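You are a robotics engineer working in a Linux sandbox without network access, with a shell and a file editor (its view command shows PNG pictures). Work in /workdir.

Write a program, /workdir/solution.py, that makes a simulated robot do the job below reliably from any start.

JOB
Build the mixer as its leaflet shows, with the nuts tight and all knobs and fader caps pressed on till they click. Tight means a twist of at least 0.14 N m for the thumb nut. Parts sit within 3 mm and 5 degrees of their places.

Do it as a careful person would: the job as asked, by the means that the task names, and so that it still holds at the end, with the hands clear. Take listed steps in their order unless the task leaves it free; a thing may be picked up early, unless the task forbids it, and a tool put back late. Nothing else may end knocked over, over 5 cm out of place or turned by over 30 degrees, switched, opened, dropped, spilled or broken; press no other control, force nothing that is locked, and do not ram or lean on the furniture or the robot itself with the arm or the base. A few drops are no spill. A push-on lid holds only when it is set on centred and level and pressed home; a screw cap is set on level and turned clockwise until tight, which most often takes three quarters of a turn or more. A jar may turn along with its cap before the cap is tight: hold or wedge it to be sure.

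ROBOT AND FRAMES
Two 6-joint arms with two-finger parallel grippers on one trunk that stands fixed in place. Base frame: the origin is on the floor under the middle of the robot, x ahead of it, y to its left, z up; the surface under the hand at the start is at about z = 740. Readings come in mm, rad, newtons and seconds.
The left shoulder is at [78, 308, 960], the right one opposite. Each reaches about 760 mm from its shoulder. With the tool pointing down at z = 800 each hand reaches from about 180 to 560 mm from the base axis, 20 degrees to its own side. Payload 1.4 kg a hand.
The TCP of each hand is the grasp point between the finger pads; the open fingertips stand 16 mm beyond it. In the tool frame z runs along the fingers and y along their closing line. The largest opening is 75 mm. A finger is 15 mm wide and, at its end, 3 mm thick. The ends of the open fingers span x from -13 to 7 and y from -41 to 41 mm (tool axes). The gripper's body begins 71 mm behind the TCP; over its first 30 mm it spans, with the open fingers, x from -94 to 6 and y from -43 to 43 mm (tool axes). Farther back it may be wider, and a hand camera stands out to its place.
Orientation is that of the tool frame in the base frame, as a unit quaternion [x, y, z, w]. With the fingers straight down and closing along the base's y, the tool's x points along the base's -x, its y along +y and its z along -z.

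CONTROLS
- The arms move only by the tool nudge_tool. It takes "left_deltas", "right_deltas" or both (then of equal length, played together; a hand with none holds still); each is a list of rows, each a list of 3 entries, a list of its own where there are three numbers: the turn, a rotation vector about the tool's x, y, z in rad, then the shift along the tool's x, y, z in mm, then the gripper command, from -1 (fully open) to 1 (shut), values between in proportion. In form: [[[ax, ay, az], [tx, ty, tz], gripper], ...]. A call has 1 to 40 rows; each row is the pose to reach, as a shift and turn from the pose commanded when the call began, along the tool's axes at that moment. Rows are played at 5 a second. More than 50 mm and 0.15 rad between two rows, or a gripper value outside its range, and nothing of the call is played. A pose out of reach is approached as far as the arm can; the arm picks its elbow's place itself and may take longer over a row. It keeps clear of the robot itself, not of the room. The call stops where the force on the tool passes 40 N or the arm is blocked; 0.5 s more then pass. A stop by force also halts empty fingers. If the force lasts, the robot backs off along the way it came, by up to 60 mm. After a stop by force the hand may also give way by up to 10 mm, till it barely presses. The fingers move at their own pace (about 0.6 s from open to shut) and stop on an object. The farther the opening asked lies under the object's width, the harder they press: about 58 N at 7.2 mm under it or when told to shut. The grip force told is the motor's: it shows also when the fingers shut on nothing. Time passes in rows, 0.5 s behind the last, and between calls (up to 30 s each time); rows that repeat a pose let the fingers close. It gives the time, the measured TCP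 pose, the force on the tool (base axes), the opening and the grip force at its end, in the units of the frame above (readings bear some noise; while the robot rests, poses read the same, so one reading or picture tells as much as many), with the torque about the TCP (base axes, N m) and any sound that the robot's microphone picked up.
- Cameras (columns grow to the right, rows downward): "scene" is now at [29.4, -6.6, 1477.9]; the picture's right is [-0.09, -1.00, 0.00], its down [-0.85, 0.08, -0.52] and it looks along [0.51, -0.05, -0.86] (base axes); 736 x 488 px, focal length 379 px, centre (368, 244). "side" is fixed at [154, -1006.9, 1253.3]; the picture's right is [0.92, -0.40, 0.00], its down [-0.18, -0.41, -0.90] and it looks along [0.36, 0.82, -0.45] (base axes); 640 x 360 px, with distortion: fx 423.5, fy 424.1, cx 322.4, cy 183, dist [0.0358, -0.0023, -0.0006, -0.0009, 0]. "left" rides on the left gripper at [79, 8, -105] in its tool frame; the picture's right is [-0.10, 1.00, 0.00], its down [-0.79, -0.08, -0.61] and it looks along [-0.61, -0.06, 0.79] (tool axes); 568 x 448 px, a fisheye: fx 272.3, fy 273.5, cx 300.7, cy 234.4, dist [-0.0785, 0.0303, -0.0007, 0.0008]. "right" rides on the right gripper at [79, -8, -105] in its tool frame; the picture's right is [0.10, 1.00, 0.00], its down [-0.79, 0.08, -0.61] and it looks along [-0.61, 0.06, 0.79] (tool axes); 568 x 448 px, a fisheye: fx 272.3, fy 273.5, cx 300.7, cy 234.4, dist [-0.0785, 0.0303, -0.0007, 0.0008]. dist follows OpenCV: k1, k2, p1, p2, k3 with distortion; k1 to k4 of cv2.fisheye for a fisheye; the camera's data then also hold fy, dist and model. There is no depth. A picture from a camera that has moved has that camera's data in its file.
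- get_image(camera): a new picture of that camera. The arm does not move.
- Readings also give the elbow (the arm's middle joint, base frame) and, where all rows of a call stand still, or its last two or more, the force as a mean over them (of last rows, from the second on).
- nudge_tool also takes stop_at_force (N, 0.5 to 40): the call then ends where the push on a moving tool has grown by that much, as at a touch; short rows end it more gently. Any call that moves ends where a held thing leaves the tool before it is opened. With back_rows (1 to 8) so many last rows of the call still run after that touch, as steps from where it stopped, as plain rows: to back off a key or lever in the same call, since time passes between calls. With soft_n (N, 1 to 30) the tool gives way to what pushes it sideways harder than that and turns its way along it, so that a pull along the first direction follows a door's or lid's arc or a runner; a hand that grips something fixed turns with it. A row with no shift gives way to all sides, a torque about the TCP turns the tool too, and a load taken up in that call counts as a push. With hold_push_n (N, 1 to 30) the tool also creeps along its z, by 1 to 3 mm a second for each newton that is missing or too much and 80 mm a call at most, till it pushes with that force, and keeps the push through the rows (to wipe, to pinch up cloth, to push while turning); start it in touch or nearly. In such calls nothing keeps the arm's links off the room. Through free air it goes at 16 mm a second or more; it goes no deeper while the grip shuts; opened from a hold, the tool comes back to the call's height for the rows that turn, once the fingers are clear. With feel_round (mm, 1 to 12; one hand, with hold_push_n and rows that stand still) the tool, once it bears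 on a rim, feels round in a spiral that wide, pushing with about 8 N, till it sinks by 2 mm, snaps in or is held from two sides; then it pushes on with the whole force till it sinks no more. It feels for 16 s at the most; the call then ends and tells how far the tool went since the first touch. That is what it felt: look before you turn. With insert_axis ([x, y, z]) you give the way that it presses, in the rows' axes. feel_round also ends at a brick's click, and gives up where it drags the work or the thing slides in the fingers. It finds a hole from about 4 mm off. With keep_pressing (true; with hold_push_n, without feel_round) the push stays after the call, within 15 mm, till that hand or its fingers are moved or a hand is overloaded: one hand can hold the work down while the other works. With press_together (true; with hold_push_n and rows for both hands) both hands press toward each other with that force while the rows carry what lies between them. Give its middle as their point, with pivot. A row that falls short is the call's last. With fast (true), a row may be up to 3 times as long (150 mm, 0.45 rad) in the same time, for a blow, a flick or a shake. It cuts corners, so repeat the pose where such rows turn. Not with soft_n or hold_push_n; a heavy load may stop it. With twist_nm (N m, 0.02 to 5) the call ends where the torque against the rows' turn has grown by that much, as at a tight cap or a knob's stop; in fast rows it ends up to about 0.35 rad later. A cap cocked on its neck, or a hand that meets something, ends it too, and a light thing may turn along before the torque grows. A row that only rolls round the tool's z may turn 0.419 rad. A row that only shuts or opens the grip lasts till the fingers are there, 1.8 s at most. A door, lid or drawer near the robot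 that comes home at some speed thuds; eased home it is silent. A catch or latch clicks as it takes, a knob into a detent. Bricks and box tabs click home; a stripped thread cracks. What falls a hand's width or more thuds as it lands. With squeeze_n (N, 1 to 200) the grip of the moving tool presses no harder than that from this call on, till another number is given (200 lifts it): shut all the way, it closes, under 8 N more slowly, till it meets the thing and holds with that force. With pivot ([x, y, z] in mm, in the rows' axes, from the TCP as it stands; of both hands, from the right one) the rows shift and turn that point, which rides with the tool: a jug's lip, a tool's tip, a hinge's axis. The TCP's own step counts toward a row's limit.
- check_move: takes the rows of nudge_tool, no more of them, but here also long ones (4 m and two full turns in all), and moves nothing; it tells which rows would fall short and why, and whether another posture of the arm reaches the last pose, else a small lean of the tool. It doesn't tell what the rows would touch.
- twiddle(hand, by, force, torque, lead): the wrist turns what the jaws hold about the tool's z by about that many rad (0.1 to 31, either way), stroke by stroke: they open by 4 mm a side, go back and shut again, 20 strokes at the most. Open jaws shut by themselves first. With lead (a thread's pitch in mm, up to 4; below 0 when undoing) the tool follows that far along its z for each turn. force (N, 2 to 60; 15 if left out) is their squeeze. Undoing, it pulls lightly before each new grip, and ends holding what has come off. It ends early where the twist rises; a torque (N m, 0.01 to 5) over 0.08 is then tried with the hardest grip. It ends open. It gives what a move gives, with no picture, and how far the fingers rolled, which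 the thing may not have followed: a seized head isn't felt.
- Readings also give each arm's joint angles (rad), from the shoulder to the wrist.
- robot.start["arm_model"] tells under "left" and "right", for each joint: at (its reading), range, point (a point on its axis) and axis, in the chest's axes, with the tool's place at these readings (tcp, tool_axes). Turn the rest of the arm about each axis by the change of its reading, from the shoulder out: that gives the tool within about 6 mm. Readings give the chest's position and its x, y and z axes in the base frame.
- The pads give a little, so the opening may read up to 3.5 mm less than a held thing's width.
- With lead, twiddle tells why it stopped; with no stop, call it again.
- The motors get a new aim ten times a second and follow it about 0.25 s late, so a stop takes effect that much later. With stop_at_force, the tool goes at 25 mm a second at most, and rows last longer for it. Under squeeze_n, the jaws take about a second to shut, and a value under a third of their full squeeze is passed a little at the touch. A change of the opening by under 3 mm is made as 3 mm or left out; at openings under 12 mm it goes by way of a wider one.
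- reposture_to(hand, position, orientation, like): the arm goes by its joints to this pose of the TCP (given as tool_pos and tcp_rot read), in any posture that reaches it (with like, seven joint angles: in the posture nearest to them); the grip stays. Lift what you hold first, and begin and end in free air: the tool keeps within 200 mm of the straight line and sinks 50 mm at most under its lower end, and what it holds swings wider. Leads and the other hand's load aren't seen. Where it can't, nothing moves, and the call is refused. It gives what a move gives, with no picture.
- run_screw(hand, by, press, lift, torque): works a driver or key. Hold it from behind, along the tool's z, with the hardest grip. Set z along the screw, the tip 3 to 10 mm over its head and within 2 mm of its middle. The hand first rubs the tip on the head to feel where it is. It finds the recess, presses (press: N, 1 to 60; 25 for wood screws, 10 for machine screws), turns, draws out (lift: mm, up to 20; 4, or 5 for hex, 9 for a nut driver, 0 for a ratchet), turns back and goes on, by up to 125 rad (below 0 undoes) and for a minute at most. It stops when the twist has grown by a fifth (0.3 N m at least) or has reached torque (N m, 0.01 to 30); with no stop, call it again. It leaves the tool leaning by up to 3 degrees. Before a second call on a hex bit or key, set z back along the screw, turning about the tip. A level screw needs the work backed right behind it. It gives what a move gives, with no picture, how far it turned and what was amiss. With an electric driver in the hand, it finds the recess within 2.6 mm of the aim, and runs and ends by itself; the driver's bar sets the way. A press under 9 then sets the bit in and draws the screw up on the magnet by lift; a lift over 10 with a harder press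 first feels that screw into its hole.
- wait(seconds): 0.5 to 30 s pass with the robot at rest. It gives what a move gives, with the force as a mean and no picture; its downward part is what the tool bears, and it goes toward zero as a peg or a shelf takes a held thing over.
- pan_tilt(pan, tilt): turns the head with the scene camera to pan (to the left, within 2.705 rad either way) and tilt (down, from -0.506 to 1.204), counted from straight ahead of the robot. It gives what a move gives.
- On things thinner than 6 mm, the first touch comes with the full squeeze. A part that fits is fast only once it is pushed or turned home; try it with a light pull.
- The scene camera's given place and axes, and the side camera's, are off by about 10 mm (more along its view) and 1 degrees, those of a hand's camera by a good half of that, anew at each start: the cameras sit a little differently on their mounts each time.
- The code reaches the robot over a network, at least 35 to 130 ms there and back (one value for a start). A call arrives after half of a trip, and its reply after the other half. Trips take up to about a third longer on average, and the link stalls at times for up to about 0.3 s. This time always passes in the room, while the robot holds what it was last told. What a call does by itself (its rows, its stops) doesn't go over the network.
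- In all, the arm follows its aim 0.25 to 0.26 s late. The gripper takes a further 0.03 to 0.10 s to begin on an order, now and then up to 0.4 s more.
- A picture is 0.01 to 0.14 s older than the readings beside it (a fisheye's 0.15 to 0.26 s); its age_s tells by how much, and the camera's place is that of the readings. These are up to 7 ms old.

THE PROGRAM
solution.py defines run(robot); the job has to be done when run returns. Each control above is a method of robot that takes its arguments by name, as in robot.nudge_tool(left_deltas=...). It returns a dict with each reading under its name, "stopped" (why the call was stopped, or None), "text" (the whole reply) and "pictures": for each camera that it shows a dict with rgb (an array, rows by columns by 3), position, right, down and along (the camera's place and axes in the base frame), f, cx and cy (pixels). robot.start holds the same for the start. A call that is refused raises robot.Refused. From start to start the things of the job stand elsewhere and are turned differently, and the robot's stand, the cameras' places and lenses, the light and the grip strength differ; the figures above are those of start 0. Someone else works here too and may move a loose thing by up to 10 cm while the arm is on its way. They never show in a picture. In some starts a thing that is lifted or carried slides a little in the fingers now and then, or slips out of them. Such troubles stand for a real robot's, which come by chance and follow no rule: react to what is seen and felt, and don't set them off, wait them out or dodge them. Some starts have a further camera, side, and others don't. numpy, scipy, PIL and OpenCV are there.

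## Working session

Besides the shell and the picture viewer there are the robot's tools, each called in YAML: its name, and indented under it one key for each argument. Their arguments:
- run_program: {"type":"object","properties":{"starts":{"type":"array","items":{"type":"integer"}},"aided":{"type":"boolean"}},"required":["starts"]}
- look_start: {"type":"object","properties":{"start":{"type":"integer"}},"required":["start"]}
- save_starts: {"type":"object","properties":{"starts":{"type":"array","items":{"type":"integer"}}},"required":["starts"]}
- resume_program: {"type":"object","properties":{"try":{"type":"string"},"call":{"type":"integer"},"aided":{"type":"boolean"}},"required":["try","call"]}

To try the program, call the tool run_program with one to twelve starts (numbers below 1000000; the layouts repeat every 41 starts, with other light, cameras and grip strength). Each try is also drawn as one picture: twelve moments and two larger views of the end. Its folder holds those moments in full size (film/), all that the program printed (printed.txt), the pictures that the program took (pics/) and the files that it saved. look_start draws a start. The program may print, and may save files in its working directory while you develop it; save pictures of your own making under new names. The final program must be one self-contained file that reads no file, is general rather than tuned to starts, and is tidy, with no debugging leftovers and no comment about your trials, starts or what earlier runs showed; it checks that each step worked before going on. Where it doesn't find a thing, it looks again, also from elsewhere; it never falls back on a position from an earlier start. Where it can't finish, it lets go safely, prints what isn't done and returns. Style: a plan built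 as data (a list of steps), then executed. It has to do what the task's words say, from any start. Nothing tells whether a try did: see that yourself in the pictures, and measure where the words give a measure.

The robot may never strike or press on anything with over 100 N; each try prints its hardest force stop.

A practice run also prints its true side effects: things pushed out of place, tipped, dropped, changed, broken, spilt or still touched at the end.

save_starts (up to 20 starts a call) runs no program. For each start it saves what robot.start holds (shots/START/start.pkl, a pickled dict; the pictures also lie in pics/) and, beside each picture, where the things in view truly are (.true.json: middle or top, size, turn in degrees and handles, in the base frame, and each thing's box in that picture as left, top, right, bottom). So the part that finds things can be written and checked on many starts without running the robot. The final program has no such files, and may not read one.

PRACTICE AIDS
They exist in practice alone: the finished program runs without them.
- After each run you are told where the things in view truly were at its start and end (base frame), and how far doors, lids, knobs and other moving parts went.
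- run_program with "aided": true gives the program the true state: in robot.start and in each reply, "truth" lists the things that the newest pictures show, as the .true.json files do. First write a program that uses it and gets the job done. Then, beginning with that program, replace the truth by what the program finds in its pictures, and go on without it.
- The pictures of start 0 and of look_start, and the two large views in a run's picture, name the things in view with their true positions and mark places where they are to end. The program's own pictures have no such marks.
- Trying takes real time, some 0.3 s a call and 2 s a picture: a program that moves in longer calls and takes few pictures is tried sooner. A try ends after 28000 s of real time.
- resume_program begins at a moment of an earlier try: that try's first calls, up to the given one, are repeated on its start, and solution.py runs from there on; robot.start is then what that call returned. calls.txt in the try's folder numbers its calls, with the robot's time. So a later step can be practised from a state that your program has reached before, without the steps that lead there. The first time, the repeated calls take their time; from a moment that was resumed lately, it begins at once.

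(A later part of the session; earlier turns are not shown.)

```bash
cd /workdir; cat src/d_rig.py src/e_views.py
```

```text
# ---------------------------------------------------------------- the robot

LOOSE = (0.2, 0.2, 0.2, 50, 50, 50)
FULL_OPENING = 75.0
CRUISE = 130.0  # the height over the table at which the TCP clears everything of the kit
TRIM_LIMIT = np.array([0.1, 0.1, 0.1, 15, 15, 15])
BACKDROP = ([box((-5e3, 5e3), (-5e3, 5e3), (900, 910), (120, 125, 130), (120, 125, 130), tracked=False)], np.eye(4))


class Calibration:
    """A Kalman filter for the errors of both arms' readings and the places of the large things."""

    ARM_SPREAD = np.array([0.03, 0.03, 0.04, 0.06, 0.04, 0.05, 0.002, 0.006, 0.012, 0.012, 0.004, 0.008])
    NOISE = np.diag([0.004, 0.004, 0.003, 1.2, 1.2, 1.0]) ** 2
    THINGS = ("case", "rack", "plate")

    def __init__(self):
        self.state = np.zeros(2 * len(self.ARM_SPREAD) + 3 * len(self.THINGS))
        self.covariance = np.diag(np.r_[self.ARM_SPREAD, self.ARM_SPREAD, np.ones(3 * len(self.THINGS))] ** 2)
        for side in SIGNS:  # the fingertips are only some millimetres from where they are read
            self.update(self.effects(hand_pose((420, 200 * side, 850), 0, 0), side)[3:], np.zeros(3), 25 * np.eye(3))

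    def update(self, H, surprise, noise):
        S = H @ self.covariance @ H.T + noise
        if surprise @ np.linalg.solve(S, surprise) > 60:
            return False
        gain = self.covariance @ H.T @ inv(S)
        self.state += gain @ surprise
        self.covariance -= gain @ S @ gain.T
        return True

    def slot(self, thing):
        first = 2 * len(self.ARM_SPREAD) + 3 * self.THINGS.index(thing)
        return slice(first, first + 3)

    def place(self, thing):
        return on_table(*self.state[self.slot(thing)])

    def put(self, thing, T, spread=30.0):
        slot = self.slot(thing)
        self.state[slot] = *T[:2, 3], yaw_of(T)
        self.covariance[slot], self.covariance[:, slot] = 0, 0
        self.covariance[slot, slot] = np.diag([spread, spread, spread / 200]) ** 2

    def loosen(self, thing, spread):
        slot = self.slot(thing)
        self.covariance[slot, slot] += np.diag([spread, spread, spread / 150]) ** 2

    def effects(self, reading, side):
        """How joint offsets, sag under the arm's weight and a leaning base would move the tool."""
        q = backward(reading, side)
        J = forward(q, side)[1]
        lever = -(J[5] + np.cross(J[:3].T, reading[:3, :3] @ [-35, 0, -100])[:, 2]) / 100
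        lever[1:3] += np.array([5.8 * np.sin(q[1]), 0]) + 1.8 * np.sin(q[1] + q[2] - FOREARM_BEND)
        arm = reading[:3, 3] - ARM_BASE * [1, side, 1]
        H, first = np.zeros((6, len(self.state))), len(self.ARM_SPREAD) * (side < 0)
        H[:, first:first + len(self.ARM_SPREAD)] = np.c_[J, (J * lever)[:, 1:5],
                                                         np.vstack([np.eye(3), np.cross(np.eye(3), arm).T])[:, :2]]
        return H

    def true_pose(self, reading, side):
        return moved(reading, self.effects(reading, side) @ self.state)

    def reading_for(self, T, side):
        reading = T
        for _ in range(4):
            reading = moved(T, -self.effects(reading, side) @ self.state)
        return reading

    def learn(self, thing, reading, side, thing_in_tool, height=0.0):
        """Takes in one sighting; says whether it agreed with what is known."""
        place, slot = self.place(thing) @ shift(z=height), self.slot(thing)
        seen = place @ inv(thing_in_tool)
        surprise = gap_between(self.true_pose(reading, side), seen)
        H = self.effects(reading, side)
        H[3:5, slot][:, :2] = -np.eye(2)
        H[:, slot.stop - 1] = -np.r_[UP, np.cross(UP, seen[:3, 3] - place[:3, 3])]
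        return self.update(H, surprise, self.NOISE)


class Load:
    """What a hand holds: its model, its pose in the tool's frame and the range of its width in the fingers."""

    def __init__(self, kind, solids, hold, least, most):
        self.kind, self.solids, self.pose, self.least, self.most = kind, solids, inv(hold), least, most
        self.origin = None  # of a card: its slot in the rack


class Arm:
    """One arm with its gripper and camera. Its goals are true poses; `aim` is what it was last told."""

    def __init__(self, rig, name, side):
        self.rig, self.name, self.side = rig, name, side
        self.read(rig.robot.start)
        self.aim, self.width = self.reading, self.opening
        self.trim, self.table_tint, self.load = np.zeros(6), None, None
        self.tool_in_camera = inv(Picture(rig.robot.start["pictures"][name]).pose) @ self.reading

    def read(self, reply):
        turn, place = reply[self.name + "_tcp_rot"], reply[self.name + "_tool_pos"]
        self.reading = pose(Rotation.from_quat(turn).as_matrix(), place)
        self.opening = reply[self.name + "_opening"]
        self.force = np.array(reply[self.name + "_wrist_force"])
        self.torque = np.array(reply[self.name + "_torque"])

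    @property
    def pose(self):
        return self.rig.calibration.true_pose(self.reading, self.side)

    @property
    def camera(self):
        return self.pose @ inv(self.tool_in_camera)

    def aim_for(self, goal):
        return moved(self.rig.calibration.reading_for(goal, self.side), self.trim)

    def move(self, *goals, **options):
        return self.rig.move({self: goals}, **options)

    def settle(self, goal, within=0.8, turn=0.5 * DEG, tries=5, known=False):
        """Goes to a goal and takes out what friction and sag leave over. known: it was told to go there."""
        for k in range(tries):
            if k or not known:
                self.move(goal)
            miss = gap_between(self.pose, goal)
            if norm(miss[3:]) < within and norm(miss[:3]) < turn:
                break
            if k < tries - 1:
                self.trim = np.clip(self.trim + 0.8 * miss, -TRIM_LIMIT, TRIM_LIMIT)

    def drop_to(self, goal):
        """Comes down to a goal from above, again and again until friction leaves the hand right there."""
        for _ in range(5):
            self.move(shift(z=8) @ goal, goal, step=4.1)
            miss = gap_between(self.pose, goal)
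            self.trim = np.clip(self.trim + 0.8 * miss, -TRIM_LIMIT, TRIM_LIMIT)
            if norm(miss[3:5]) < 0.6 and abs(miss[5]) < 1.5:
                break

    def within_reach(self, T):
        """The pose T, drawn back towards the shoulder if the arm cannot take it with ease."""
        inward = ARM_BASE[:2] * [1, self.side] - T[:2, 3]
        for back in range(0, 160, 2):
            nearer = shift(*(inward * back / norm(inward))) @ T
            if ease(nearer, self.side) > 0:
                return nearer
        raise Trouble(f"the {self.name} arm does not reach")

    def raised(self, T, height=CRUISE):
        return self.within_reach(shift(z=max(0, TABLE + height - T[2, 3])) @ T)

    def way_to(self, goal, height=CRUISE, step=35):
        """Up, across by even turns of the joints, and down."""
        start, end = self.raised(self.pose, height), self.raised(goal, height)
        a, b = backward(start, self.side), backward(end, self.side)
        count = int(max(norm(gap_between(start, end)[3:]) / step, abs(b - a).max() / 0.12)) + 1
        return [forward(a + (b - a) * k / count, self.side)[0] for k in range(count + 1)] + [goal]

    def follow(self, way, width=None, **options):
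        if self.move(*way, width=width, **options)["stopped"]:
            raise Trouble(f"the {self.name} arm was stopped on its way")

    def travel(self, goal, width=None):
        self.follow(self.way_to(goal), width)

    def lower(self, goal):
        """Goes the last bit of the way gently, and gives up if the hand meets something."""
        self.move(goal, step=6, stop_at_force=20)
        if norm(gap_between(self.pose, goal)[3:]) > 4.5:
            self.move(goal, step=3, stop_at_force=12)
            if norm(gap_between(self.pose, goal)[3:]) > 4.5:
                raise Trouble(f"the {self.name} hand met something")
        self.settle(goal, 1.2, 1 * DEG, 2, known=True)

    def relax(self):
        """Takes the push off whatever the hand touches; the arm springs back by about 0.3 mm a newton."""
        for _ in range(3):
            self.move(shift(z=0.5 + 0.3 * max(self.force[2], 0)) @ self.pose, step=4, rest=2)
            if self.force[2] < 6:
                break

    def rise(self, height=CRUISE):
        clear = self.within_reach(backed(self.pose, 24))
        self.move(clear, self.raised(clear, height), step=20)

    def grip(self, width, squeeze=200):
        return self.rig.play({self: [self.aim] * (7 if squeeze < 200 else 3)}, width, squeeze_n=squeeze)

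    def picture(self):
        return self.rig.picture(self.name)

    def fingers(self):
        return finger_model(self.opening), self.tool_in_camera

    def carried(self):
        return [(self.load.solids, self.tool_in_camera @ self.load.pose)] if self.load else []

    def find_fingers(self, picture):
        """Learns from the fingers' outline how the camera really sits on the gripper."""
        fit = locate(picture, finger_model(self.opening), self.tool_in_camera, (0.008, 0.008, 0.008, 5, 5, 5),
                     [BACKDROP], slide=35, roll=0, zoom=0.12)
        if fit.quality > 0.7:
            self.tool_in_camera = fit.pose


class Rig:
    """The robot's controls, with both arms' readings kept up to date."""

    def __init__(self, robot):
        self.robot, self.calibration, self.clicks = robot, Calibration(), 0
        self.left, self.right = self.arms = Arm(self, "left", 1), Arm(self, "right", -1)

    def other(self, arm):
        return self.left if arm is self.right else self.right

    def call(self, control, **arguments):
        reply = getattr(self.robot, control)(**arguments)
        for arm in self.arms:
            arm.read(reply)
        self.clicks += any(sound in str(reply.get("heard")) for sound in ("snap", "click"))
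        return reply

    def check_loads(self, reply):
        for arm in self.arms:
            if arm.load and (arm.opening < arm.load.least or "left the tool" in (reply["stopped"] or "")):
                lost, arm.load = arm.load, None
                raise Trouble(f"the {lost.kind} slipped out of the {arm.name} hand")

    def picture(self, camera):
        return Picture(self.robot.get_image(camera=camera)["pictures"][camera])

    def move(self, routes, width=None, step=40.0, turn=0.14, rest=1, **options):
        """Takes each arm through its goals on straight lines, together; the grip changes on the way."""
        aims = {arm: [arm.aim] + [arm.aim_for(goal) for goal in goals] for arm, goals in routes.items()}
        paths = {arm: [] for arm in routes}
        for leg in range(min(map(len, routes.values()))):
            gaps = {arm: gap_between(*aims[arm][leg:leg + 2]) for arm in routes}
            count = int(max(max(norm(gap[:3]) / turn, norm(gap[3:]) / step) for gap in gaps.values())) + 1
            for arm, gap in gaps.items():
                paths[arm] += [moved(aims[arm][leg], gap * (k + 1) / count) for k in range(count)]
        return self.play({arm: path + [aims[arm][-1]] * rest for arm, path in paths.items()}, width, **options)

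    def drag(self, routes):
        """Follows routes against friction and makes up what the hands trail; says whether they were stopped."""
        stopped = self.move(routes, step=14, rest=3)["stopped"]
        lags = {arm: gap_between(arm.pose, goals[-1])[3:5] for arm, goals in routes.items()}
        if not stopped and max(map(norm, lags.values())) > 5:
            ends = {arm: [shift(*np.clip(lags[arm], -35, 35)) @ goals[-1]] for arm, goals in routes.items()}
            stopped = self.move(ends, step=10, rest=3)["stopped"]
        return bool(stopped)

    def play(self, paths, width=None, **options):
        for first in range(0, max(map(len, paths.values())), 40):
            rows = {}
            for arm, path in paths.items():
                widths = np.broadcast_to(arm.width if width is None else width, len(path))[first:first + 40]
                steps, arm.width = [untwist(inv(arm.aim) @ aim) for aim in path[first:first + 40]], widths[-1]
                grips = np.clip(1 - 2 * widths / FULL_OPENING, -1, 1).tolist()
                rows[arm.name + "_deltas"] = [[s[:3].tolist(), s[3:].tolist(), grip] for s, grip in zip(steps, grips)]
            reply = self.call("nudge_tool", **rows, **options)
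            if "out of reach" in reply["text"]:
                reply["stopped"] = reply["stopped"] or "out of reach"
            for arm, path in paths.items():
                arm.aim = arm.reading if reply["stopped"] else path[first:first + 40][-1]
            self.check_loads(reply)
            if reply["stopped"]:
                break
        return reply


# ---------------------------------------------------------------- what a hand camera sees on the table

CELL, GRID_CORNER = 2.5, np.array([100.0, -800.0])
GRID = GRID_CORNER + CELL * np.moveaxis(np.indices((350, 620)), 0, -1)
# Colours as they differ from the table's: the range of hue (degrees) and of strength, in log ratios.
TINTS = {"blue": (105, 165, 0.2, 9), "red": (-28, 10, 0.45, 9), "yellow": (-96, -54, 0.38, 9), "wood": (-62, -38, 0.4, 9),
         "green": (-165, -115, 0.35, 9), "pale": (-85, -25, 0.1, 0.4), "table": (-181, 181, -1, 0.075)}


def disc(radius):
    return cv2.getStructuringElement(cv2.MORPH_ELLIPSE, (2 * int(radius / CELL) + 1,) * 2)


def cells(points):
    index = np.round((points[..., :2] - GRID_CORNER) / CELL).astype(int)
    return tuple(np.moveaxis(np.clip(index, 0, np.array(GRID.shape[:2]) - 1), -1, 0))


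class Part:
    """A nut, knob or cap that stands loose on the table."""

    def __init__(self, kind, T, weight=1.0):
        self.kind, self.pose, self.weight = kind, T, weight

    @property
    def place(self):
        return self.pose[:2, 3]


class View:
    """A hand camera's picture, placed in the room by the newest calibration."""

    def __init__(self, arm):
        self.arm, self.picture = arm, arm.picture()
        self.reading, self.fingers, self.held = arm.reading, arm.fingers(), arm.carried()
        logs = np.log(cv2.GaussianBlur(self.picture.rgb.astype(np.float32), (0, 0), 0.8) + 10)
        self.light, tint = np.exp(logs.max(-1)), logs[..., ::2] - logs[..., 1:2]
        if arm.table_tint is None:
            tints = self.on_grid(np.dstack([tint, self.light]), 0, GRID[100:240:2, 120:520:2]).reshape(-1, 3)
            counts, *edges = np.histogram2d(*tints[tints[:, 2] > 55, :2].T, 30, [[-0.3, 0.06], [-0.12, 0.24]])
            peak = np.unravel_index(cv2.GaussianBlur(counts, (0, 0), 1).argmax(), counts.shape)
            arm.table_tint = np.array([edge[k:k + 2].mean() for edge, k in zip(edges, peak)])
        self.tint = tint - arm.table_tint
        hue, strength = np.arctan2(self.tint[..., 1], self.tint[..., 0]) / DEG, norm(self.tint, axis=-1)
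        self.masks = {name: (a < hue) & (hue < b) & (c < strength) & (strength < d) for name, (a, b, c, d) in TINTS.items()}
        self.masks["table"] &= self.light > 42
        self.masks["pale"] &= self.light > 100

    @property
    def tool(self):
        return self.arm.rig.calibration.true_pose(self.reading, self.arm.side)

    @property
    def camera(self):
        return self.tool @ inv(self.arm.tool_in_camera)

    def pixels_of(self, points):
        return self.picture.project(apply(inv(self.camera), points))

    def on_grid(self, image, height, grid=GRID):
        """An image of the picture's size, laid onto the level plane at a height over the table."""
        pixels = self.pixels_of(np.dstack([grid, np.full(grid.shape[:2], TABLE + height)]))
        pixels = np.where(self.picture.shows(pixels)[..., None], pixels, -9).astype(np.float32)
        return cv2.remap(image.astype(np.float32), pixels[..., 0], pixels[..., 1], cv2.INTER_LINEAR)

    def covered(self, scene=()):
        """The pixels that show the fingers, something of the scene, or nothing of use."""
        pixels = np.moveaxis(np.indices(self.light.shape)[::-1, 1::3, 1::3], 0, -1)
        bodies = [self.fingers, *self.held] + [(solids, inv(self.camera) @ T) for solids, T in scene]
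        hit = cast(bodies, self.picture.rays(pixels.reshape(-1, 2)))[1].reshape(pixels.shape[:2]) >= 0
        hit = (hit | ~self.picture.shows(pixels)).astype(np.uint8)
        return cv2.dilate(cv2.resize(hit, self.light.shape[::-1], interpolation=cv2.INTER_NEAREST), np.ones((3, 3))) > 0

    def best_rectangle(self, tint, half, height):
        """The score and pose of the rectangle on the table that a colour fills best."""
        inside, table = (self.on_grid(self.masks[name], height, GRID[::2, ::2]) for name in (tint, "table"))
        offsets = (np.moveaxis(np.indices((75, 75)), 0, -1) - 37) * 2 * CELL
        trials = []
        for yaw in np.arange(0, 180, 7.5) * DEG:
            beyond = (abs(offsets @ about_z(yaw)[:2, :2]) - half).max(-1)
            core, ring = (beyond < 0) * 1.0, ((beyond > 0) & (beyond < 25)) * 1.0
            scores = sum(cv2.filter2D(image, -1, kernel, borderType=cv2.BORDER_CONSTANT)
                         for image, kernel in ((inside, core - 2 * ring), (table, 0.3 * ring - core))) / core.sum()
            trials.append((scores.max(), on_table(*GRID[::2, ::2].reshape(-1, 2)[scores.argmax()], yaw)))
        return max(trials, key=lambda trial: trial[0])

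    def likeness(self, solids, T):
        """How well the picture's reds and greens agree with those of a model at T in the camera's frame."""
        pixels = np.moveaxis(np.indices(self.light.shape)[::-1, ::2, ::2], 0, -1).reshape(-1, 2)
        pixels = pixels[self.picture.shows(pixels)]
        colour, index, _ = cast([(solids, T), self.fingers, *self.held], self.picture.rays(pixels))
        own = (index >= 0) & (index < len(solids)) & (colour[:, 0] > 0)
        if own.sum() < 50:
            return 0.0
        redness = np.log((colour[own, 0] + 10) / (colour[own, 1] + 10))
        return np.corrcoef(redness, self.tint[pixels[own, 1], pixels[own, 0], 0])[0, 1]

    def fit_part(self, kind, T):
        """Fits a part that stands on the table near T."""
        spread = (1e-3, 1e-3, 0.5 if kind == "cap" else 1e-3, 20, 20, 0.5)
        return Fit(self.picture, PART_MODELS[kind] + GROUND, inv(self.camera) @ T, spread, [self.fingers],
                   reaches=(5, 3, 2, 2), spacing=2.0)

    def find_part(self, kind, T):
        """The pose of a part that stands within a finger's width or two of T, or None."""
        camera, cap = self.camera, kind == "cap"
        solids = PART_MODELS[kind] + (GROUND if T[2, 3] < TABLE + 30 else PLATE_GROUND)

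        def grounded(seen):
            ray = seen[:3, 3] + 9 * UP - camera[:3, 3]
            return pose(about_z(yaw_of(seen)), camera[:3, 3] + ray * (T[2, 3] + 9 - camera[2, 3]) / ray[2] - 9 * UP)

        starts = likely_poses(self.picture, solids, inv(camera) @ T, [self.fingers], 28, 20 * DEG * cap, 0, 4)
        fits = [Fit(self.picture, solids, inv(camera) @ grounded(near), (1e-3, 1e-3, 0.5 if cap else 1e-3, 20, 20, 6),
                    [self.fingers], reaches=(5, 3, 2, 2), spacing=2.0) for near in [T] + [camera @ start for start in starts]]
        fits = [fit for fit in fits if fit.quality > 0.55 and self.is_coloured_like(kind, fit.pose)]
        return grounded(camera @ max(fits, key=lambda fit: fit.merit).pose) if fits else None

    def is_coloured_like(self, kind, T):
        """Whether the picture has a part's colour where that part would be at T in the camera's frame."""
        points = [(x, y, z) for x in (-5, 0, 5) for y in (-5, 0, 5) for z in (4, 8, 12)]
        pixels = self.picture.project(apply(T, points))
        rows, columns = np.round(pixels[self.picture.shows(pixels)]).astype(int).T[::-1]
        counts = {name: self.masks[name][rows, columns].sum() for name in ("red", "blue", "yellow")}
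        own = "yellow" if kind == "nut" else kind
        return counts[own] > 8 if own in counts else max(counts.values()) < 6

    def has_hole(self, T):
        """Whether a yellow part at T is dark in the middle of its top, as a nut is."""
        angles = np.arange(12) * np.pi / 6
        ring = np.c_[np.cos(angles), np.sin(angles), 0 * angles]
        top = T[:3, 3] + 13.5 * UP
        middles = top + np.vstack([radius * ring for radius in (0.5, 1.5, 2.5)])
        dark = self.picture.colours(self.pixels_of(middles)[None])[0].sum(-1)
        rim = self.picture.colours(self.pixels_of(middles[dark.argmin()] + 4.5 * ring)[None])[0].sum(-1)
        return dark.min() < 0.7 * np.percentile(rim, 20)

    def parts(self, scene, table):
        """The loose parts in the picture. scene: the large things; table: the cells of the table's top."""
        camera, free = self.camera, ~self.covered(scene)
        coloured = self.masks["red"] | self.masks["blue"] | self.masks["yellow"]
        plain = ~self.masks["table"] & ~cv2.dilate(coloured.astype(np.uint8), np.ones((5, 5))).astype(bool)
        found = []
        for tint, mask in [(name, self.masks[name]) for name in ("red", "blue", "yellow")] + [("plain", plain)]:
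            mask = cv2.morphologyEx((mask & free).astype(np.uint8), cv2.MORPH_OPEN, np.ones((2, 2)))
            for contour in cv2.findContours(mask, cv2.RETR_CCOMP, cv2.CHAIN_APPROX_SIMPLE)[0]:
                if cv2.contourArea(contour) < 700:
                    cv2.drawContours(mask, [cv2.convexHull(contour) if tint == "yellow" else contour], -1, 1, -1)
            depth = cv2.GaussianBlur(cv2.distanceTransform(mask, cv2.DIST_L2, 5), (0, 0), 1)
            peaks = np.argwhere((depth > 2) & (depth == cv2.dilate(depth, np.ones((9, 9)))))
            for row, column in sorted(peaks, key=lambda peak: -depth[tuple(peak)]):
                ray = camera[:3, :3] @ self.picture.rays((column, row))
                distance = (TABLE + 8 - camera[2, 3]) / min(ray[2], -0.01)
                spot, scale = camera[:3, 3] + distance * ray, distance / self.picture.focal[0]
                radius = (depth[row, column] + 0.8) * scale
                if distance > 620 or not 5 < radius < 20 or not table[cells(spot)]:
                    continue
                angles = np.arange(24) * np.pi / 12
                ring = (column, row) + np.c_[np.cos(angles), np.sin(angles)] * (radius + 10) / scale
                ring = np.round(ring[self.picture.shows(ring)]).astype(int).T[::-1]
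                if self.masks["table"][tuple(ring)].sum() >= 9 and all(norm(p.place - spot[:2]) > 14 for p in found):
                    found += self.name_part(tint, radius, spot, distance)
        return found

    def name_part(self, tint, radius, spot, distance):
        """The part, if any, that fits a round blob of a tint."""
        if tint == "yellow":
            trials = [("nut", 0), ("yellow", 0)]
        elif tint == "plain":
            trials = [("black", 0)] if radius > 11.7 else [("cap", yaw * DEG) for yaw in range(0, 180, 30)]
        else:
            trials = [(tint, 0)]
        fits = [(kind, self.fit_part(kind, on_table(*spot[:2], yaw))) for kind, yaw in trials]
        if tint == "yellow":
            fits = fits[:1] if self.has_hole(self.camera @ fits[0][1].pose) else fits[1:]
        kind, fit = max(fits, key=lambda named: named[1].merit)
        T = levelled(self.camera @ fit.pose)
        sure = fit.quality > (0.3 if kind == "nut" else 0.5)
        return [Part(kind, T, (0.5 + fit.quality / 2) * (300 / distance) ** 3)] if sure else []
```

```bash
cd /workdir; cat src/f_bench.py src/g_planning.py
```

```text
# ---------------------------------------------------------------- what is known of the bench

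TALL = 400.0
MAIN_SLOT = 2  # of the rack
# Where the hands look from: x, y (mirrored for the right hand), z, yaw and tilt in degrees.
OUTLOOKS = ((350, 410, 950, 0, 0), (500, 420, 950, 5, 20), (400, 330, 970, 10, 18), (430, 240, 950, -30, 20),
            (470, 130, 920, 10, 24), (350, 120, 930, -10, 2), (390, 70, 940, -12, 20))
PARKING = (330, 410, 950, 0, 0)


def outlook(arm, x, y, z, yaw, tilt):
    return arm.within_reach(hand_pose((x, y * arm.side, z), yaw * arm.side * DEG, tilt * DEG))


def agreed(sightings):
    """The parts that several sightings add up to."""
    def support(part, radius):
        return sum(other.weight for other in sightings if other.kind == part.kind and norm(other.place - part.place) < radius)

    parts = []
    for part in sorted(sightings, key=lambda part: -support(part, 16) - support(part, 5) - part.weight):
        if all(norm(other.place - part.place) > 20 + 8 * (support(part, 5) < 0.5) for other in parts):
            parts.append(Part(part.kind, part.pose, support(part, 16)))
    return parts


class Bench:
    """Where things are, how far the mixer is built, and where there is room."""

    def __init__(self, rig):
        self.rig, self.calibration = rig, rig.calibration
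        self.racked, self.carded, self.closed = set(range(4)), set(), False
        self.fitted, self.parts = [], []
        self.table = self.open = self.low = None
        self.chance = np.random.default_rng(0)

    def things(self):
        return ["case", "rack"] + ([] if self.closed else ["plate"])

    def place(self, thing):
        return self.calibration.place(thing)

    def model(self, thing, without=None):
        if thing == "plate":
            return plate_model()
        if thing == "rack":
            return rack_model() + [s for k in self.racked for s in card_model(k == MAIN_SLOT, RACK_SLOTS[k], RACK_FLOOR)]
        if self.closed:
            return closed_model() + [s.at(seat.home) for seat in self.fitted if seat is not without for s in PART_MODELS[seat.kind]]
        return case_model() + [s for k in self.carded for s in card_model(k == 3, COLUMNS[k], CASE_FLOOR)]

    def scene(self, without=()):
        return [(self.model(thing), self.place(thing)) for thing in self.things() if thing not in without]

    def fit(self, view, thing, guess, slide=30):
        return locate(view.picture, self.model(thing) + GROUND, inv(view.camera) @ guess, LOOSE, [view.fingers, *view.held], slide)

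    def learn(self, view, thing, fit):
        return self.calibration.learn(thing, view.reading, view.arm.side, inv(view.arm.tool_in_camera) @ fit.pose)

    def search(self, views, thing, rival=None):
        """Finds a large thing anywhere in the pictures and notes its place; gives its view and fit."""
        mark = {"case": ("pale", (125, 90), 50) if self.closed else ("green", (122, 86), 20),
                "rack": ("wood", (88, 83), 12), "plate": ("pale", (125, 90), 2)}[thing]
        rectangles = sorted(((*view.best_rectangle(*mark), view) for view in views), key=lambda r: -r[0])
        for score, T, view in rectangles[:3]:
            turns = np.arange(0, 360, 90 if thing == "rack" else 180) * DEG
            fits = [self.fit(view, thing, T @ pose(about_z(turn)), 25) for turn in turns if score > 0.15]
            fits = [fit for fit in fits + [rival] if fit and fit.quality > 0.6 and len(fit.outline) > 100
                    and lean_of(view.camera @ fit.pose) < 12 * DEG and abs((view.camera @ fit.pose)[2, 3] - TABLE) < 35]
            if fits:
                fit = max(fits, key=lambda f: f.quality + view.likeness(self.model(thing), f.pose))
                if not self.learn(view, thing, fit):
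                    self.calibration.put(thing, view.camera @ fit.pose, 60)
                    if not self.learn(view, thing, fit):
                        continue
                return view, fit
        return None

    def sight(self, view, thing):
        """The pose of a large thing in a view, be it where it was expected or not."""
        self.calibration.loosen(thing, 0.4)
        fit = self.fit(view, thing, self.place(thing), 20)
        if fit.quality < 0.66 or not self.learn(view, thing, fit):
            found = self.search([view], thing, fit)
            if found is None:
                raise Trouble(f"the {thing} is not where it was")
            fit = found[1]
        return view.camera @ fit.pose

    def survey(self):
        """Looks the table over with both hands, from other places each time, and maps it."""
        views, (left, right) = [], self.rig.arms
        for places in zip(OUTLOOKS, OUTLOOKS[::-1]):
            aside = self.chance.uniform(-1, 1, 5) * (25, 25, 10, 10, 3) * (self.table is not None)
            reply = self.rig.move({arm: [outlook(arm, *(place + aside))] for arm, place in zip((left, right), places)}, 0, rest=3)
            if reply["stopped"]:
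                raise Trouble("an arm was stopped while looking round")
            views += [View(left), View(right)]
        left.move(outlook(left, *PARKING))
        self.take_in(views)

    def take_in(self, views):
        """Makes the map anew from a round of pictures."""
        riding = [(part.kind, inv(self.place("case")) @ part.pose) for part in self.parts if part.pose[2, 3] > TABLE + 30]
        for thing in self.things():
            found = self.search(views, thing)
            if found is None:
                raise Trouble(f"the {thing} is not to be seen")
            for view in sorted(views, key=lambda v: v.arm is not found[0].arm):
                if view is not found[0] and self.shows(view, thing):
                    fit = self.fit(view, thing, self.place(thing))
                    if fit.quality > 0.7 and len(fit.outline) > 150:
                        self.learn(view, thing, fit)
        self.map_table(views)
        self.parts = agreed([part for view in views for part in view.parts(self.scene(), self.table)])
        self.parts += [Part(kind, self.place("case") @ T) for kind, T in riding]

    def notice(self, view):
        """Brings the loose parts that a view shows up to date, and gives them."""
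        noticed = []
        for seen in view.parts(self.scene(), self.table):
            nearest = min(self.parts, key=lambda part: norm(part.place - seen.place), default=None)
            if nearest is None or norm(nearest.place - seen.place) > 20:
                if seen.weight > 1.5:
                    self.parts.append(seen)
                    noticed.append(seen)
            elif nearest.kind == seen.kind and seen.weight > 1.5 and nearest not in noticed:
                nearest.pose = seen.pose
                noticed.append(nearest)
        return noticed

    def shows(self, view, thing):
        corners = apply(self.place(thing), [(x, y, 20) for x in (-90, 0, 90) for y in (-70, 0, 70)])
        return view.picture.shows(view.pixels_of(corners)).sum() >= 7 and norm(corners[4] - view.camera[:3, 3]) < 520

    def map_table(self, views):
        """Marks the table's top, the part of it that is open, and all room with nothing tall in it."""
        bare = sum(view.on_grid(view.masks["table"] & ~view.covered(), 0) for view in views) > 0.8
        bare = cv2.morphologyEx(bare.astype(np.uint8), cv2.MORPH_OPEN, disc(8))
        bare |= self.relief(self.scene(), np.zeros(bare.shape, np.float32)) > 0
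        labels, stats = cv2.connectedComponentsWithStats(cv2.morphologyEx(bare, cv2.MORPH_CLOSE, disc(45)))[1:3]
        self.open = labels == 1 + stats[1:, cv2.CC_STAT_AREA].argmax()
        hull = cv2.convexHull(np.argwhere(self.open)[:, ::-1].astype(np.int32))
        self.table = cv2.fillConvexPoly(np.zeros_like(bare), hull, 1) > 0
        low = self.open | (~self.table & np.logical_or.accumulate(self.open[::-1])[::-1])
        self.low = cv2.morphologyEx(low.astype(np.uint8), cv2.MORPH_CLOSE, disc(10)) > 0

    def obstacles(self, without=()):
        """The relief of everything on the bench, a little wider than it is."""
        parts = [(PART_MODELS[part.kind], part.pose) for part in self.parts if part not in without and "parts" not in without]
        return cv2.dilate(self.relief(self.scene(without) + parts), disc(CELL))

    def relief(self, scene, heights=None):
        """The height of what stands on each cell of the grid."""
        heights = np.where(self.low, 0, TALL).astype(np.float32) if heights is None else heights
        for corners in sorted((apply(T, s.corners) for solids, T in scene for s in solids), key=lambda c: c[:, 2].max()):
            outline = cv2.convexHull(np.round((corners[:, 1::-1] - GRID_CORNER[::-1]) / CELL * 16).astype(np.int32))
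            cv2.fillConvexPoly(heights, outline, float(corners[:, 2].max() - TABLE), shift=4)
        return heights


# ---------------------------------------------------------------- choosing grips, places and ways

TILTS = np.arange(0, 53, 4) * DEG
STEEPEST_FIT = 33 * DEG  # a hand that leans more cannot see whether a part is over its pin
FACING = -90 * DEG  # the mixer's yaw when its faders are nearest to the robot
CASE_HALF, PLATE_HALF = (137, 91), (125, 90)
OVER_PARTS, OVER_CASE = 45.0, 88.0  # heights at which the faceplate is carried
WIDTHS = {"nut": (19,), "red": (17,), "blue": (17,), "yellow": (17,), "black": (28,), "cap": (24, 13)}
FINGER_HEIGHTS = {"nut": 2.8, "cap": 3.5}  # of the fingertips over a part's foot; knobs are held higher


def turned(angles):
    return np.array([pose(about_z(angle)) for angle in angles])


def pinch(tilt, height=0.0):
    """The tool pose that leans towards +x with its fingertips over the origin, their lowest corner at height."""
    ahead = 6 * max(0, np.tan(tilt - 20 * DEG))
    return hand_pose((ahead, 0, height + 6 * abs(np.sin(tilt))), 0, tilt) @ shift(-1.2, 0, -16)


def hand_points(opening):
    """Points on the outside of the fingers, the gripper's body and its camera, in the tool's frame."""
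    zs, *columns = np.array(FINGER)[::-1].T
    points = []
    for z, s in itertools.product((16, 10, 3, -5, -14, -24, -35, -48, -60), SIGNS):
        x0, x1, _, thickness = (np.interp(z, zs, column) for column in columns)
        points += [(x, s * (opening / 2 + y), z) for x in (x0, (x0 + x1) / 2, x1) for y in (0, thickness)]
    points += itertools.product((-97, -62, -27, 9), (-46, -15, 15, 46), (-68, -150))
    points += [(x, y, z) for x, z in ((66, -115), (80, -104), (93, -94), (112, -119)) for y in (-24, 0, 24)]
    return np.array(points + [(x, 0, -100) for x in (25, 40, 55)], float)


def clearance(poses, opening, relief):
    """How high the hand stays over a relief, for one tool pose or many."""
    points = hand_points(opening) @ np.swapaxes(poses[..., :3, :3], -1, -2) + poses[..., None, :3, 3]
    return (points[..., 2] - TABLE - relief[cells(points)]).min(-1)


def awkwardness(arm, poses, lift):
    """A cost, in degrees of tilt, for tool poses that are to be left or reached from `lift` mm above."""
    margin = np.minimum(ease(poses, arm.side), ease(shift(z=lift) @ poses, arm.side))
    roll = backward(poses, arm.side)[..., 5]
    return np.where(margin > 0, 8 * (1 - np.cos(roll)) + 40 * np.maximum(0.1 - margin, 0), np.inf)


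class Grips:
    """Every way in which an arm can hold a small part at T, by tilt, yaw and width, with its cost."""

    def __init__(self, arm, kind, T, relief, lift):
        self.arm, self.widths = arm, WIDTHS[kind]
        yaws = np.arange(0, 360, 90 if kind == "cap" else 15) * DEG + (90 * DEG if kind == "cap" else 0)
        holds = turned(yaws) @ np.array([pinch(tilt, FINGER_HEIGHTS.get(kind, 5.0)) for tilt in TILTS])[:, None]
        self.holds = holds.reshape(len(TILTS), -1, len(self.widths), 4, 4)[:, :, ::-1]
        self.costs = awkwardness(arm, T @ self.holds, lift)
        for k, width in enumerate(self.widths):
            costs = self.costs[..., k]
            usable = np.isfinite(costs)
            costs[usable] += np.where(clearance(T @ self.holds[:, :, k][usable], width + 12, relief) > 0.5, 0, np.inf)

    def best(self, tilt, k):
        return self.holds[tilt, self.costs[tilt, :, k].argmin(), k]

    def room(self):
        """For each grip on a round part, how far (rad) the hand can turn clockwise from it."""
        usable = np.isfinite(self.costs)
        steps = np.logical_and.accumulate([np.roll(usable, k, 1) for k in range(usable.shape[1])]).sum(0)
        return np.maximum(steps - 1, 0) * 2 * np.pi / usable.shape[1]


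class Transfer:
    """The cheapest way to take a part with one set of grips and leave it with another."""

    def __init__(self, start, end):
        costs = start.costs.min(1) + end.costs.min(1) + TILTS[:, None] / DEG
        tilt, k = np.unravel_index(costs.argmin(), costs.shape)
        self.arm, self.cost, self.width = start.arm, costs[tilt, k], start.widths[k]
        self.take, self.leave = start.best(tilt, k), end.best(tilt, k)


def rim(half, step=14):
    """Points on and within the outline of a rectangle."""
    xs, ys = (np.linspace(-h, h, int(2 * h / step) + 2) for h in half)
    return np.array([(x, y, 0, 1) for x in xs for y in ys if abs(x) == xs[-1] or abs(y) == ys[-1] or x in xs[::4] and y in ys[::4]])


def under(poses, half, image):
    """An image's values under a rectangle, for each of its poses."""
    return image[cells(rim(half) @ np.swapaxes(poses, -1, -2))]


def outside(poses, half, points):
    """How far points lie outside a rectangle, for each of its poses."""
    local = (np.reshape(points, (-1, 2)) - poses[..., None, :2, 3]) @ poses[..., :2, :2]
    return (abs(local) - half).max(-1)


def glide(start, end, turn):
    """Poses along a straight way on which a thing turns evenly by an angle."""
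    way = end[:3, 3] - start[:3, 3]
    parts = np.linspace(0, 1, int(max(norm(way) / 12, abs(turn) / (4 * DEG))) + 2)
    return np.array([pose(about_z(part * turn) @ start[:3, :3], start[:3, 3] + part * way) for part in parts])


def turns_between(start, end):
    short = wrap(yaw_of(end) - yaw_of(start))
    return short, short - np.copysign(2 * np.pi, short)


class Planner:
    """Works out moves on the bench's map."""

    def __init__(self, bench):
        self.bench, self.arms = bench, bench.rig.arms

    def transfer(self, part, goal, lift=25):
        """The best way for either arm to carry a part straight to a goal."""
        relief = self.bench.obstacles([part])
        return min((Transfer(Grips(arm, part.kind, part.pose, relief, 8), Grips(arm, part.kind, goal, relief, lift))
                    for arm in self.arms), key=lambda transfer: transfer.cost)

    def seat_grips(self, arm, seat, relief):
        """The grips with which an arm can put a part on its seat and, if it is a nut, begin to turn it."""
        grips = Grips(arm, seat.kind, self.bench.place("case") @ seat.home, relief, 30)
        if seat.kind == "nut":
            grips.costs = np.where(grips.room() > 0.7, grips.costs - 5 * np.minimum(grips.room(), 2), np.inf)
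        grips.costs[TILTS > STEEPEST_FIT] = np.inf
        return grips

    def fitting(self, seat):
        """The loose part that is easiest to put on a seat, and its transfer."""
        ends = [self.seat_grips(arm, seat, self.bench.obstacles()) for arm in self.arms]
        options = [(part, Transfer(Grips(end.arm, part.kind, part.pose, self.bench.obstacles([part]), 8), end))
                   for part in self.bench.parts if part.kind == seat.kind for end in ends]
        if not options:
            raise Trouble(f"no {seat.kind} part is to be seen")
        return min(options, key=lambda option: option[1].cost)

    def stroke(self, seat):
        """The arm, the hold and the angle of the clockwise stroke that runs a nut down soonest."""
        home, relief, options = self.bench.place("case") @ seat.home, self.bench.obstacles(), []
        relief[norm(GRID - home[:2, 3], axis=-1) < 16] = PLATE_TOP
        for arm in self.arms:
            grips = Grips(arm, "nut", home, relief, 30)
            for tilt, holds, room in zip(TILTS, grips.holds, grips.room()):
                options.append((min(room.max(), 4) - 2 * tilt, arm, holds[room.argmax(), 0], room.max()))
        _, arm, hold, angle = max(options, key=lambda option: option[0] + 9 * (option[3] > 0.5))
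        if angle < 0.5:
            raise Trouble("there is no room to turn the nut")
        return arm, hold, angle

    def poke(self, top):
        """The arm and the pose of shut fingers that press most squarely on a place on the mixer."""
        holds = turned(np.arange(0, 360, 15) * DEG) @ np.array([pinch(tilt) for tilt in TILTS])[:, None]
        costs = np.array([awkwardness(arm, self.bench.place("case") @ top @ holds, 30) + TILTS[:, None] / DEG for arm in self.arms])
        arm, tilt, yaw = np.unravel_index(costs.argmin(), costs.shape)
        return self.arms[arm], holds[tilt, yaw]

    def spot_for(self, arm):
        """A free place on the table where a hand can stand the part that it holds."""
        held, relief = arm.pose @ arm.load.pose, self.bench.obstacles()
        for spot in self.spots(Part(arm.load.kind, held)):
            places = spot @ turned(np.arange(0, 360, 15) * DEG)
            poses = places @ inv(arm.load.pose)
            costs = awkwardness(arm, poses, 25) + np.where(clearance(shift(z=4) @ poses, arm.opening + 14, relief) > 0, 0, np.inf)
            if np.isfinite(costs.min()):
                return places[costs.argmin()]
        raise Trouble(f"there is no room to put the {arm.load.kind} part down")

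    def low_way(self, arm, goal):
        """The way on which a hand takes its part to a goal no higher than it must, so that a slip does little harm."""
        way, relief = np.array(arm.way_to(goal, 0, 18)[:-1]), self.bench.obstacles()
        feet = (way @ arm.load.pose)[:, :3, 3]
        below = np.maximum(cv2.dilate(relief, disc(22))[cells(feet)], 18)
        lifts = 8 - np.minimum(feet[:, 2] - TABLE - below, clearance(way, arm.opening, cv2.dilate(relief, disc(6))))
        heights = np.minimum(way[:, 2, 3] - TABLE + np.maximum(lifts, 0), CRUISE)
        heights = np.lib.stride_tricks.sliding_window_view(np.pad(heights, 1), 3).max(1)
        return [arm.raised(T, height) for T, height in zip(way, heights)] + [goal]

    def spots(self, part, keep_clear=lambda places: True):
        """Places on the table where a part can stand well away from all else, handiest first."""
        taken = (self.bench.obstacles([part]) > 0) | ~self.bench.table & ~self.bench.low
        room, inland = (cv2.distanceTransform(mask.astype(np.uint8), cv2.DIST_L2, 5)[::6, ::6] * CELL
                        for mask in (~taken, self.bench.table))
        places = GRID[::6, ::6]
        reach = np.min([norm(places - ARM_BASE[:2] * [1, arm.side], axis=-1) for arm in self.arms], 0)
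        costs = 0.5 * np.maximum(reach, 440) + 0.1 * norm(places - part.place, axis=-1) + 0.15 * inland - 2 * np.minimum(room, 42)
        good = (room > 27) & (inland > 24) & (reach > 220)
        places, costs = places[good], costs[good]
        costs = np.where(keep_clear(places), costs, np.inf)
        return [on_table(*places[k], FACING) for k in np.argsort(costs) if np.isfinite(costs[k])]

    def in_the_way(self, path, half, margin):
        near = outside(path, half, [part.place for part in self.bench.parts]).reshape(len(path), -1).min(0) < margin
        return [part for part, hit in zip(self.bench.parts, near) if hit]

    def passable(self, path, half, relief, height=0.0):
        """Whether a thing can follow a path; the first bit of it may be as tight as its place is."""
        far = norm((path - path[0])[:, :2] @ [*half, 0, 1], axis=1) > 25
        return (under(path[far], np.add(half, 6), relief) <= height).all()

    def case_way(self):
        """The path on which the case gets to the handiest free place; None if it stands well enough."""
        bench, relief = self.bench, self.bench.obstacles(["case", "parts"])
        now, places = bench.place("case"), [part.place for part in bench.parts]
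        goals = np.array([on_table(x, y, FACING) for x in range(410, 620, 10) for y in range(-90, 91, 10)])
        goals = goals[(under(goals, np.add(CASE_HALF, 12), relief) == 0).all(-1) & under(goals, CASE_HALF, bench.table).all(-1)]
        if len(goals) == 0:
            raise Trouble("there is no room for the case")

        def distance(T):
            return np.maximum(T[..., 0, 3], 425) + 0.6 * abs(T[..., 1, 3])

        slack = 60 if bench.carded else 40
        if (distance(now) < distance(goals).min() + slack and abs(wrap(yaw_of(now) - FACING)) < 12 * DEG
                and under(now, np.subtract(CASE_HALF, 25), bench.table).all()):
            return None
        for goal in goals[np.argsort(distance(goals) + 5 * (outside(goals, CASE_HALF, places) < 24).sum(-1))][:40]:
            turns = turns_between(now, goal)
            paths = [glide(now, goal, turns[0])] if abs(turns[0]) < 60 * DEG else []
            if not (paths and self.passable(paths[0], CASE_HALF, relief)):
                paths = []
                for dx, dy, turn in itertools.product((0, 25, 50), (0, -30, 30, -60, 60), turns):
                    if abs(turn) < 215 * DEG:
                        first, second = (pose(T[:3, :3], goal[:3, 3] + (dx, dy, 0)) for T in (now, goal))
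                        paths.append(np.vstack([glide(now, first, 0), glide(first, second, turn), glide(second, goal, 0)]))
            paths = [path for path in paths if self.passable(path, CASE_HALF, relief)]
            if paths:
                return min(paths, key=lambda path: len(path) + 6 * len(self.in_the_way(path, CASE_HALF, 20)))
        raise Trouble("there is no way for the case")

    def case_grips(self, path):
        """For each arm its tool poses along as much of the path as the two can drag the case in one go."""
        relief, closed = self.bench.obstacles(["parts"]), self.bench.closed
        points = [(x, -15, PLATE_FOOT + 18) for x in (-HANDLE_X, HANDLE_X)] if closed else [(x, y, PLATE_FOOT + 2.7) for x, y in STUDS]
        tracks = (path @ np.c_[points, np.ones(len(points))].T)[:, :3].transpose(2, 0, 1)
        options = []
        for arm in self.arms:
            yaws = [wrap(yaw_of(path[0]) - FACING, np.pi)] if closed else np.array([0, -15, -30]) * arm.side * DEG
            holds = (turned(yaws) @ np.array([pinch(tilt) for tilt in TILTS])[:, None]).reshape(-1, 4, 4)
            options.append([])
            for track in tracks:
                poses = np.array([shift(*point) for point in track]) @ holds[:, None]
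                usable = np.isfinite(awkwardness(arm, poses[:, 0], 25)) & (closed | (clearance(poses[:, 0], 22, relief) > 0))
                usable = np.logical_and.accumulate((ease(poses, arm.side) > 0) & usable[:, None], 1).sum(1)
                best = (usable * holds[:, 2, 2] ** 2).argmax()
                options[-1].append(poses[best, :usable[best]])
        pairs = []
        for left, right in itertools.permutations(range(len(points)), 2):
            apart = np.logical_and.accumulate(tracks[left, :, 1] - tracks[right, :, 1] > 145).sum()
            count = min(apart, len(options[0][left]), len(options[1][right]))
            pairs.append((count, norm(tracks[left, 0] - tracks[right, 0]) - max(tracks[left, 0, 0], tracks[right, 0, 0]), left, right))
        count, _, left, right = max(pairs)
        if count < min(3, len(path)):
            raise Trouble("the case is out of reach")
        return dict(zip(self.arms, (options[0][left][:count], options[1][right][:count])))

    def card_grip(self, main, start, end):
        """The arm and the hold with which a card gets from one place to another."""
        holds = np.array([shift(y=0 if main else -17) @ pose(about_z(90 * DEG)) @ pinch(tilt, 21.5) for tilt in TILTS[4:]])
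        costs = np.array([awkwardness(arm, start @ holds, 65) + awkwardness(arm, end @ holds, 65) + TILTS[4:] / DEG
                          for arm in self.arms])
        if not np.isfinite(costs).any():
            raise Trouble("the card is out of reach")
        arm, hold = np.unravel_index(costs.argmin(), costs.shape)
        return self.arms[arm], holds[hold]

    def plate_leg(self, arm):
        """The plate's next move: the hold, the path over the table and the height at which it is followed."""
        bench = self.bench
        now, seat = bench.place("plate"), bench.place("case") @ shift(z=PLATE_FOOT)
        ends = list(itertools.product((-HANDLE_X, HANDLE_X), SIGNS))
        lifts = np.array([shift(x, 32 * s) @ pose(about_z(-s * 90 * DEG)) @ pinch(tilt, 5)
                          for x, s in ends for tilt in TILTS[:11]])
        drags = np.array([shift(x, 22 * s, HANDLE_Z) @ pose(rotation([0, lean * DEG, 0]) @ about_z(-s * 90 * DEG))
                          @ hand_pose((0, 0, 0), 0, tilt) @ shift(0, 0, -5)
                          for x, s in ends for lean in range(-50, 51, 10) for tilt in TILTS[::2].tolist() + [TILTS[-1]]])
        relief, around_it = bench.obstacles(["plate", "parts"]), bench.obstacles(["plate"])
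        lifts_now, drags_now = (awkwardness(arm, now @ holds, lift) + np.arccos(-holds[:, 2, 2]) / DEG / 2
                                + np.where(clearance(now @ holds, 28, around_it) > 0, 0, np.inf)
                                for holds, lift in ((lifts, 45), (drags, 5)))
        onto_case = np.where(lifts[:, 0, 3] * arm.side < 0, awkwardness(arm, seat @ lifts, 45), np.inf)
        direct = lifts_now + onto_case
        for hold, turn in itertools.product(lifts[np.argsort(direct)[:np.isfinite(direct).sum()]], turns_between(now, seat)):
            path = glide(now, bench.place("case"), turn)
            if (ease(shift(z=45) @ path @ hold, arm.side) > 0).all() and self.passable(path, PLATE_HALF, relief, OVER_CASE):
                return hold, path, OVER_CASE
        goals = np.array([on_table(x, y * arm.side, yaw * DEG)
                          for x in range(360, 700, 30) for y in range(210, 540, 30) for yaw in range(0, 360, 15)])
        goals = goals[(under(goals, np.add(PLATE_HALF, 18), relief) == 0).all(-1) & under(goals, PLATE_HALF, bench.table).all(-1)]
        clutter = 60 * (outside(goals, PLATE_HALF, [part.place for part in bench.parts]) < 28).sum(-1)
        holding = awkwardness(arm, goals[:, None] @ lifts, 70) + np.arccos(-lifts[:, 2, 2]) / DEG / 2
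        by_hold = onto_case
        for _ in range(4):
            by_goal = (holding + by_hold).min(1) + clutter + 100
            by_hold = np.minimum(by_hold, (holding + by_goal[:, None]).min(0))
        by_goal += norm(goals[:, :2, 3] - now[:2, 3], axis=1) / 10
        drags, drags_now = drags[np.isfinite(drags_now)], drags_now[np.isfinite(drags_now)]
        costs = np.hstack([holding + lifts_now, awkwardness(arm, goals[:, None] @ drags, 5) + drags_now + 60]) + by_goal[:, None]
        legs, holds = [], np.vstack([lifts, drags])
        for goal, hold in zip(*np.unravel_index(np.argsort(costs, axis=None)[:3000], costs.shape)):
            if not np.isfinite(costs[goal, hold]) or legs and costs[goal, hold] > min(legs)[0]:
                break
            height = OVER_PARTS if hold < len(lifts) else 0.0
            for turn in turns_between(now, goals[goal]):
                path = glide(now, goals[goal], turn)
                if (ease(shift(z=height) @ path @ holds[hold], arm.side) > 0).all() and self.passable(path, PLATE_HALF, relief):
                    swept = 0 if height else 60 * len(self.in_the_way(path, PLATE_HALF, 20)) + abs(turn) / DEG / 3
                    legs.append((costs[goal, hold] + swept, len(legs), holds[hold], path, height))
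        if not legs:
            raise Trouble("there is no way to bring the faceplate within reach")
        return min(legs)[2:]
```

```bash
cd /workdir; for s in 16 7; do python3 sm.py 030_start$s/ | cut -c1-300 | grep -v '^ *$'| tail -32; done
```

```text
(no output)
```

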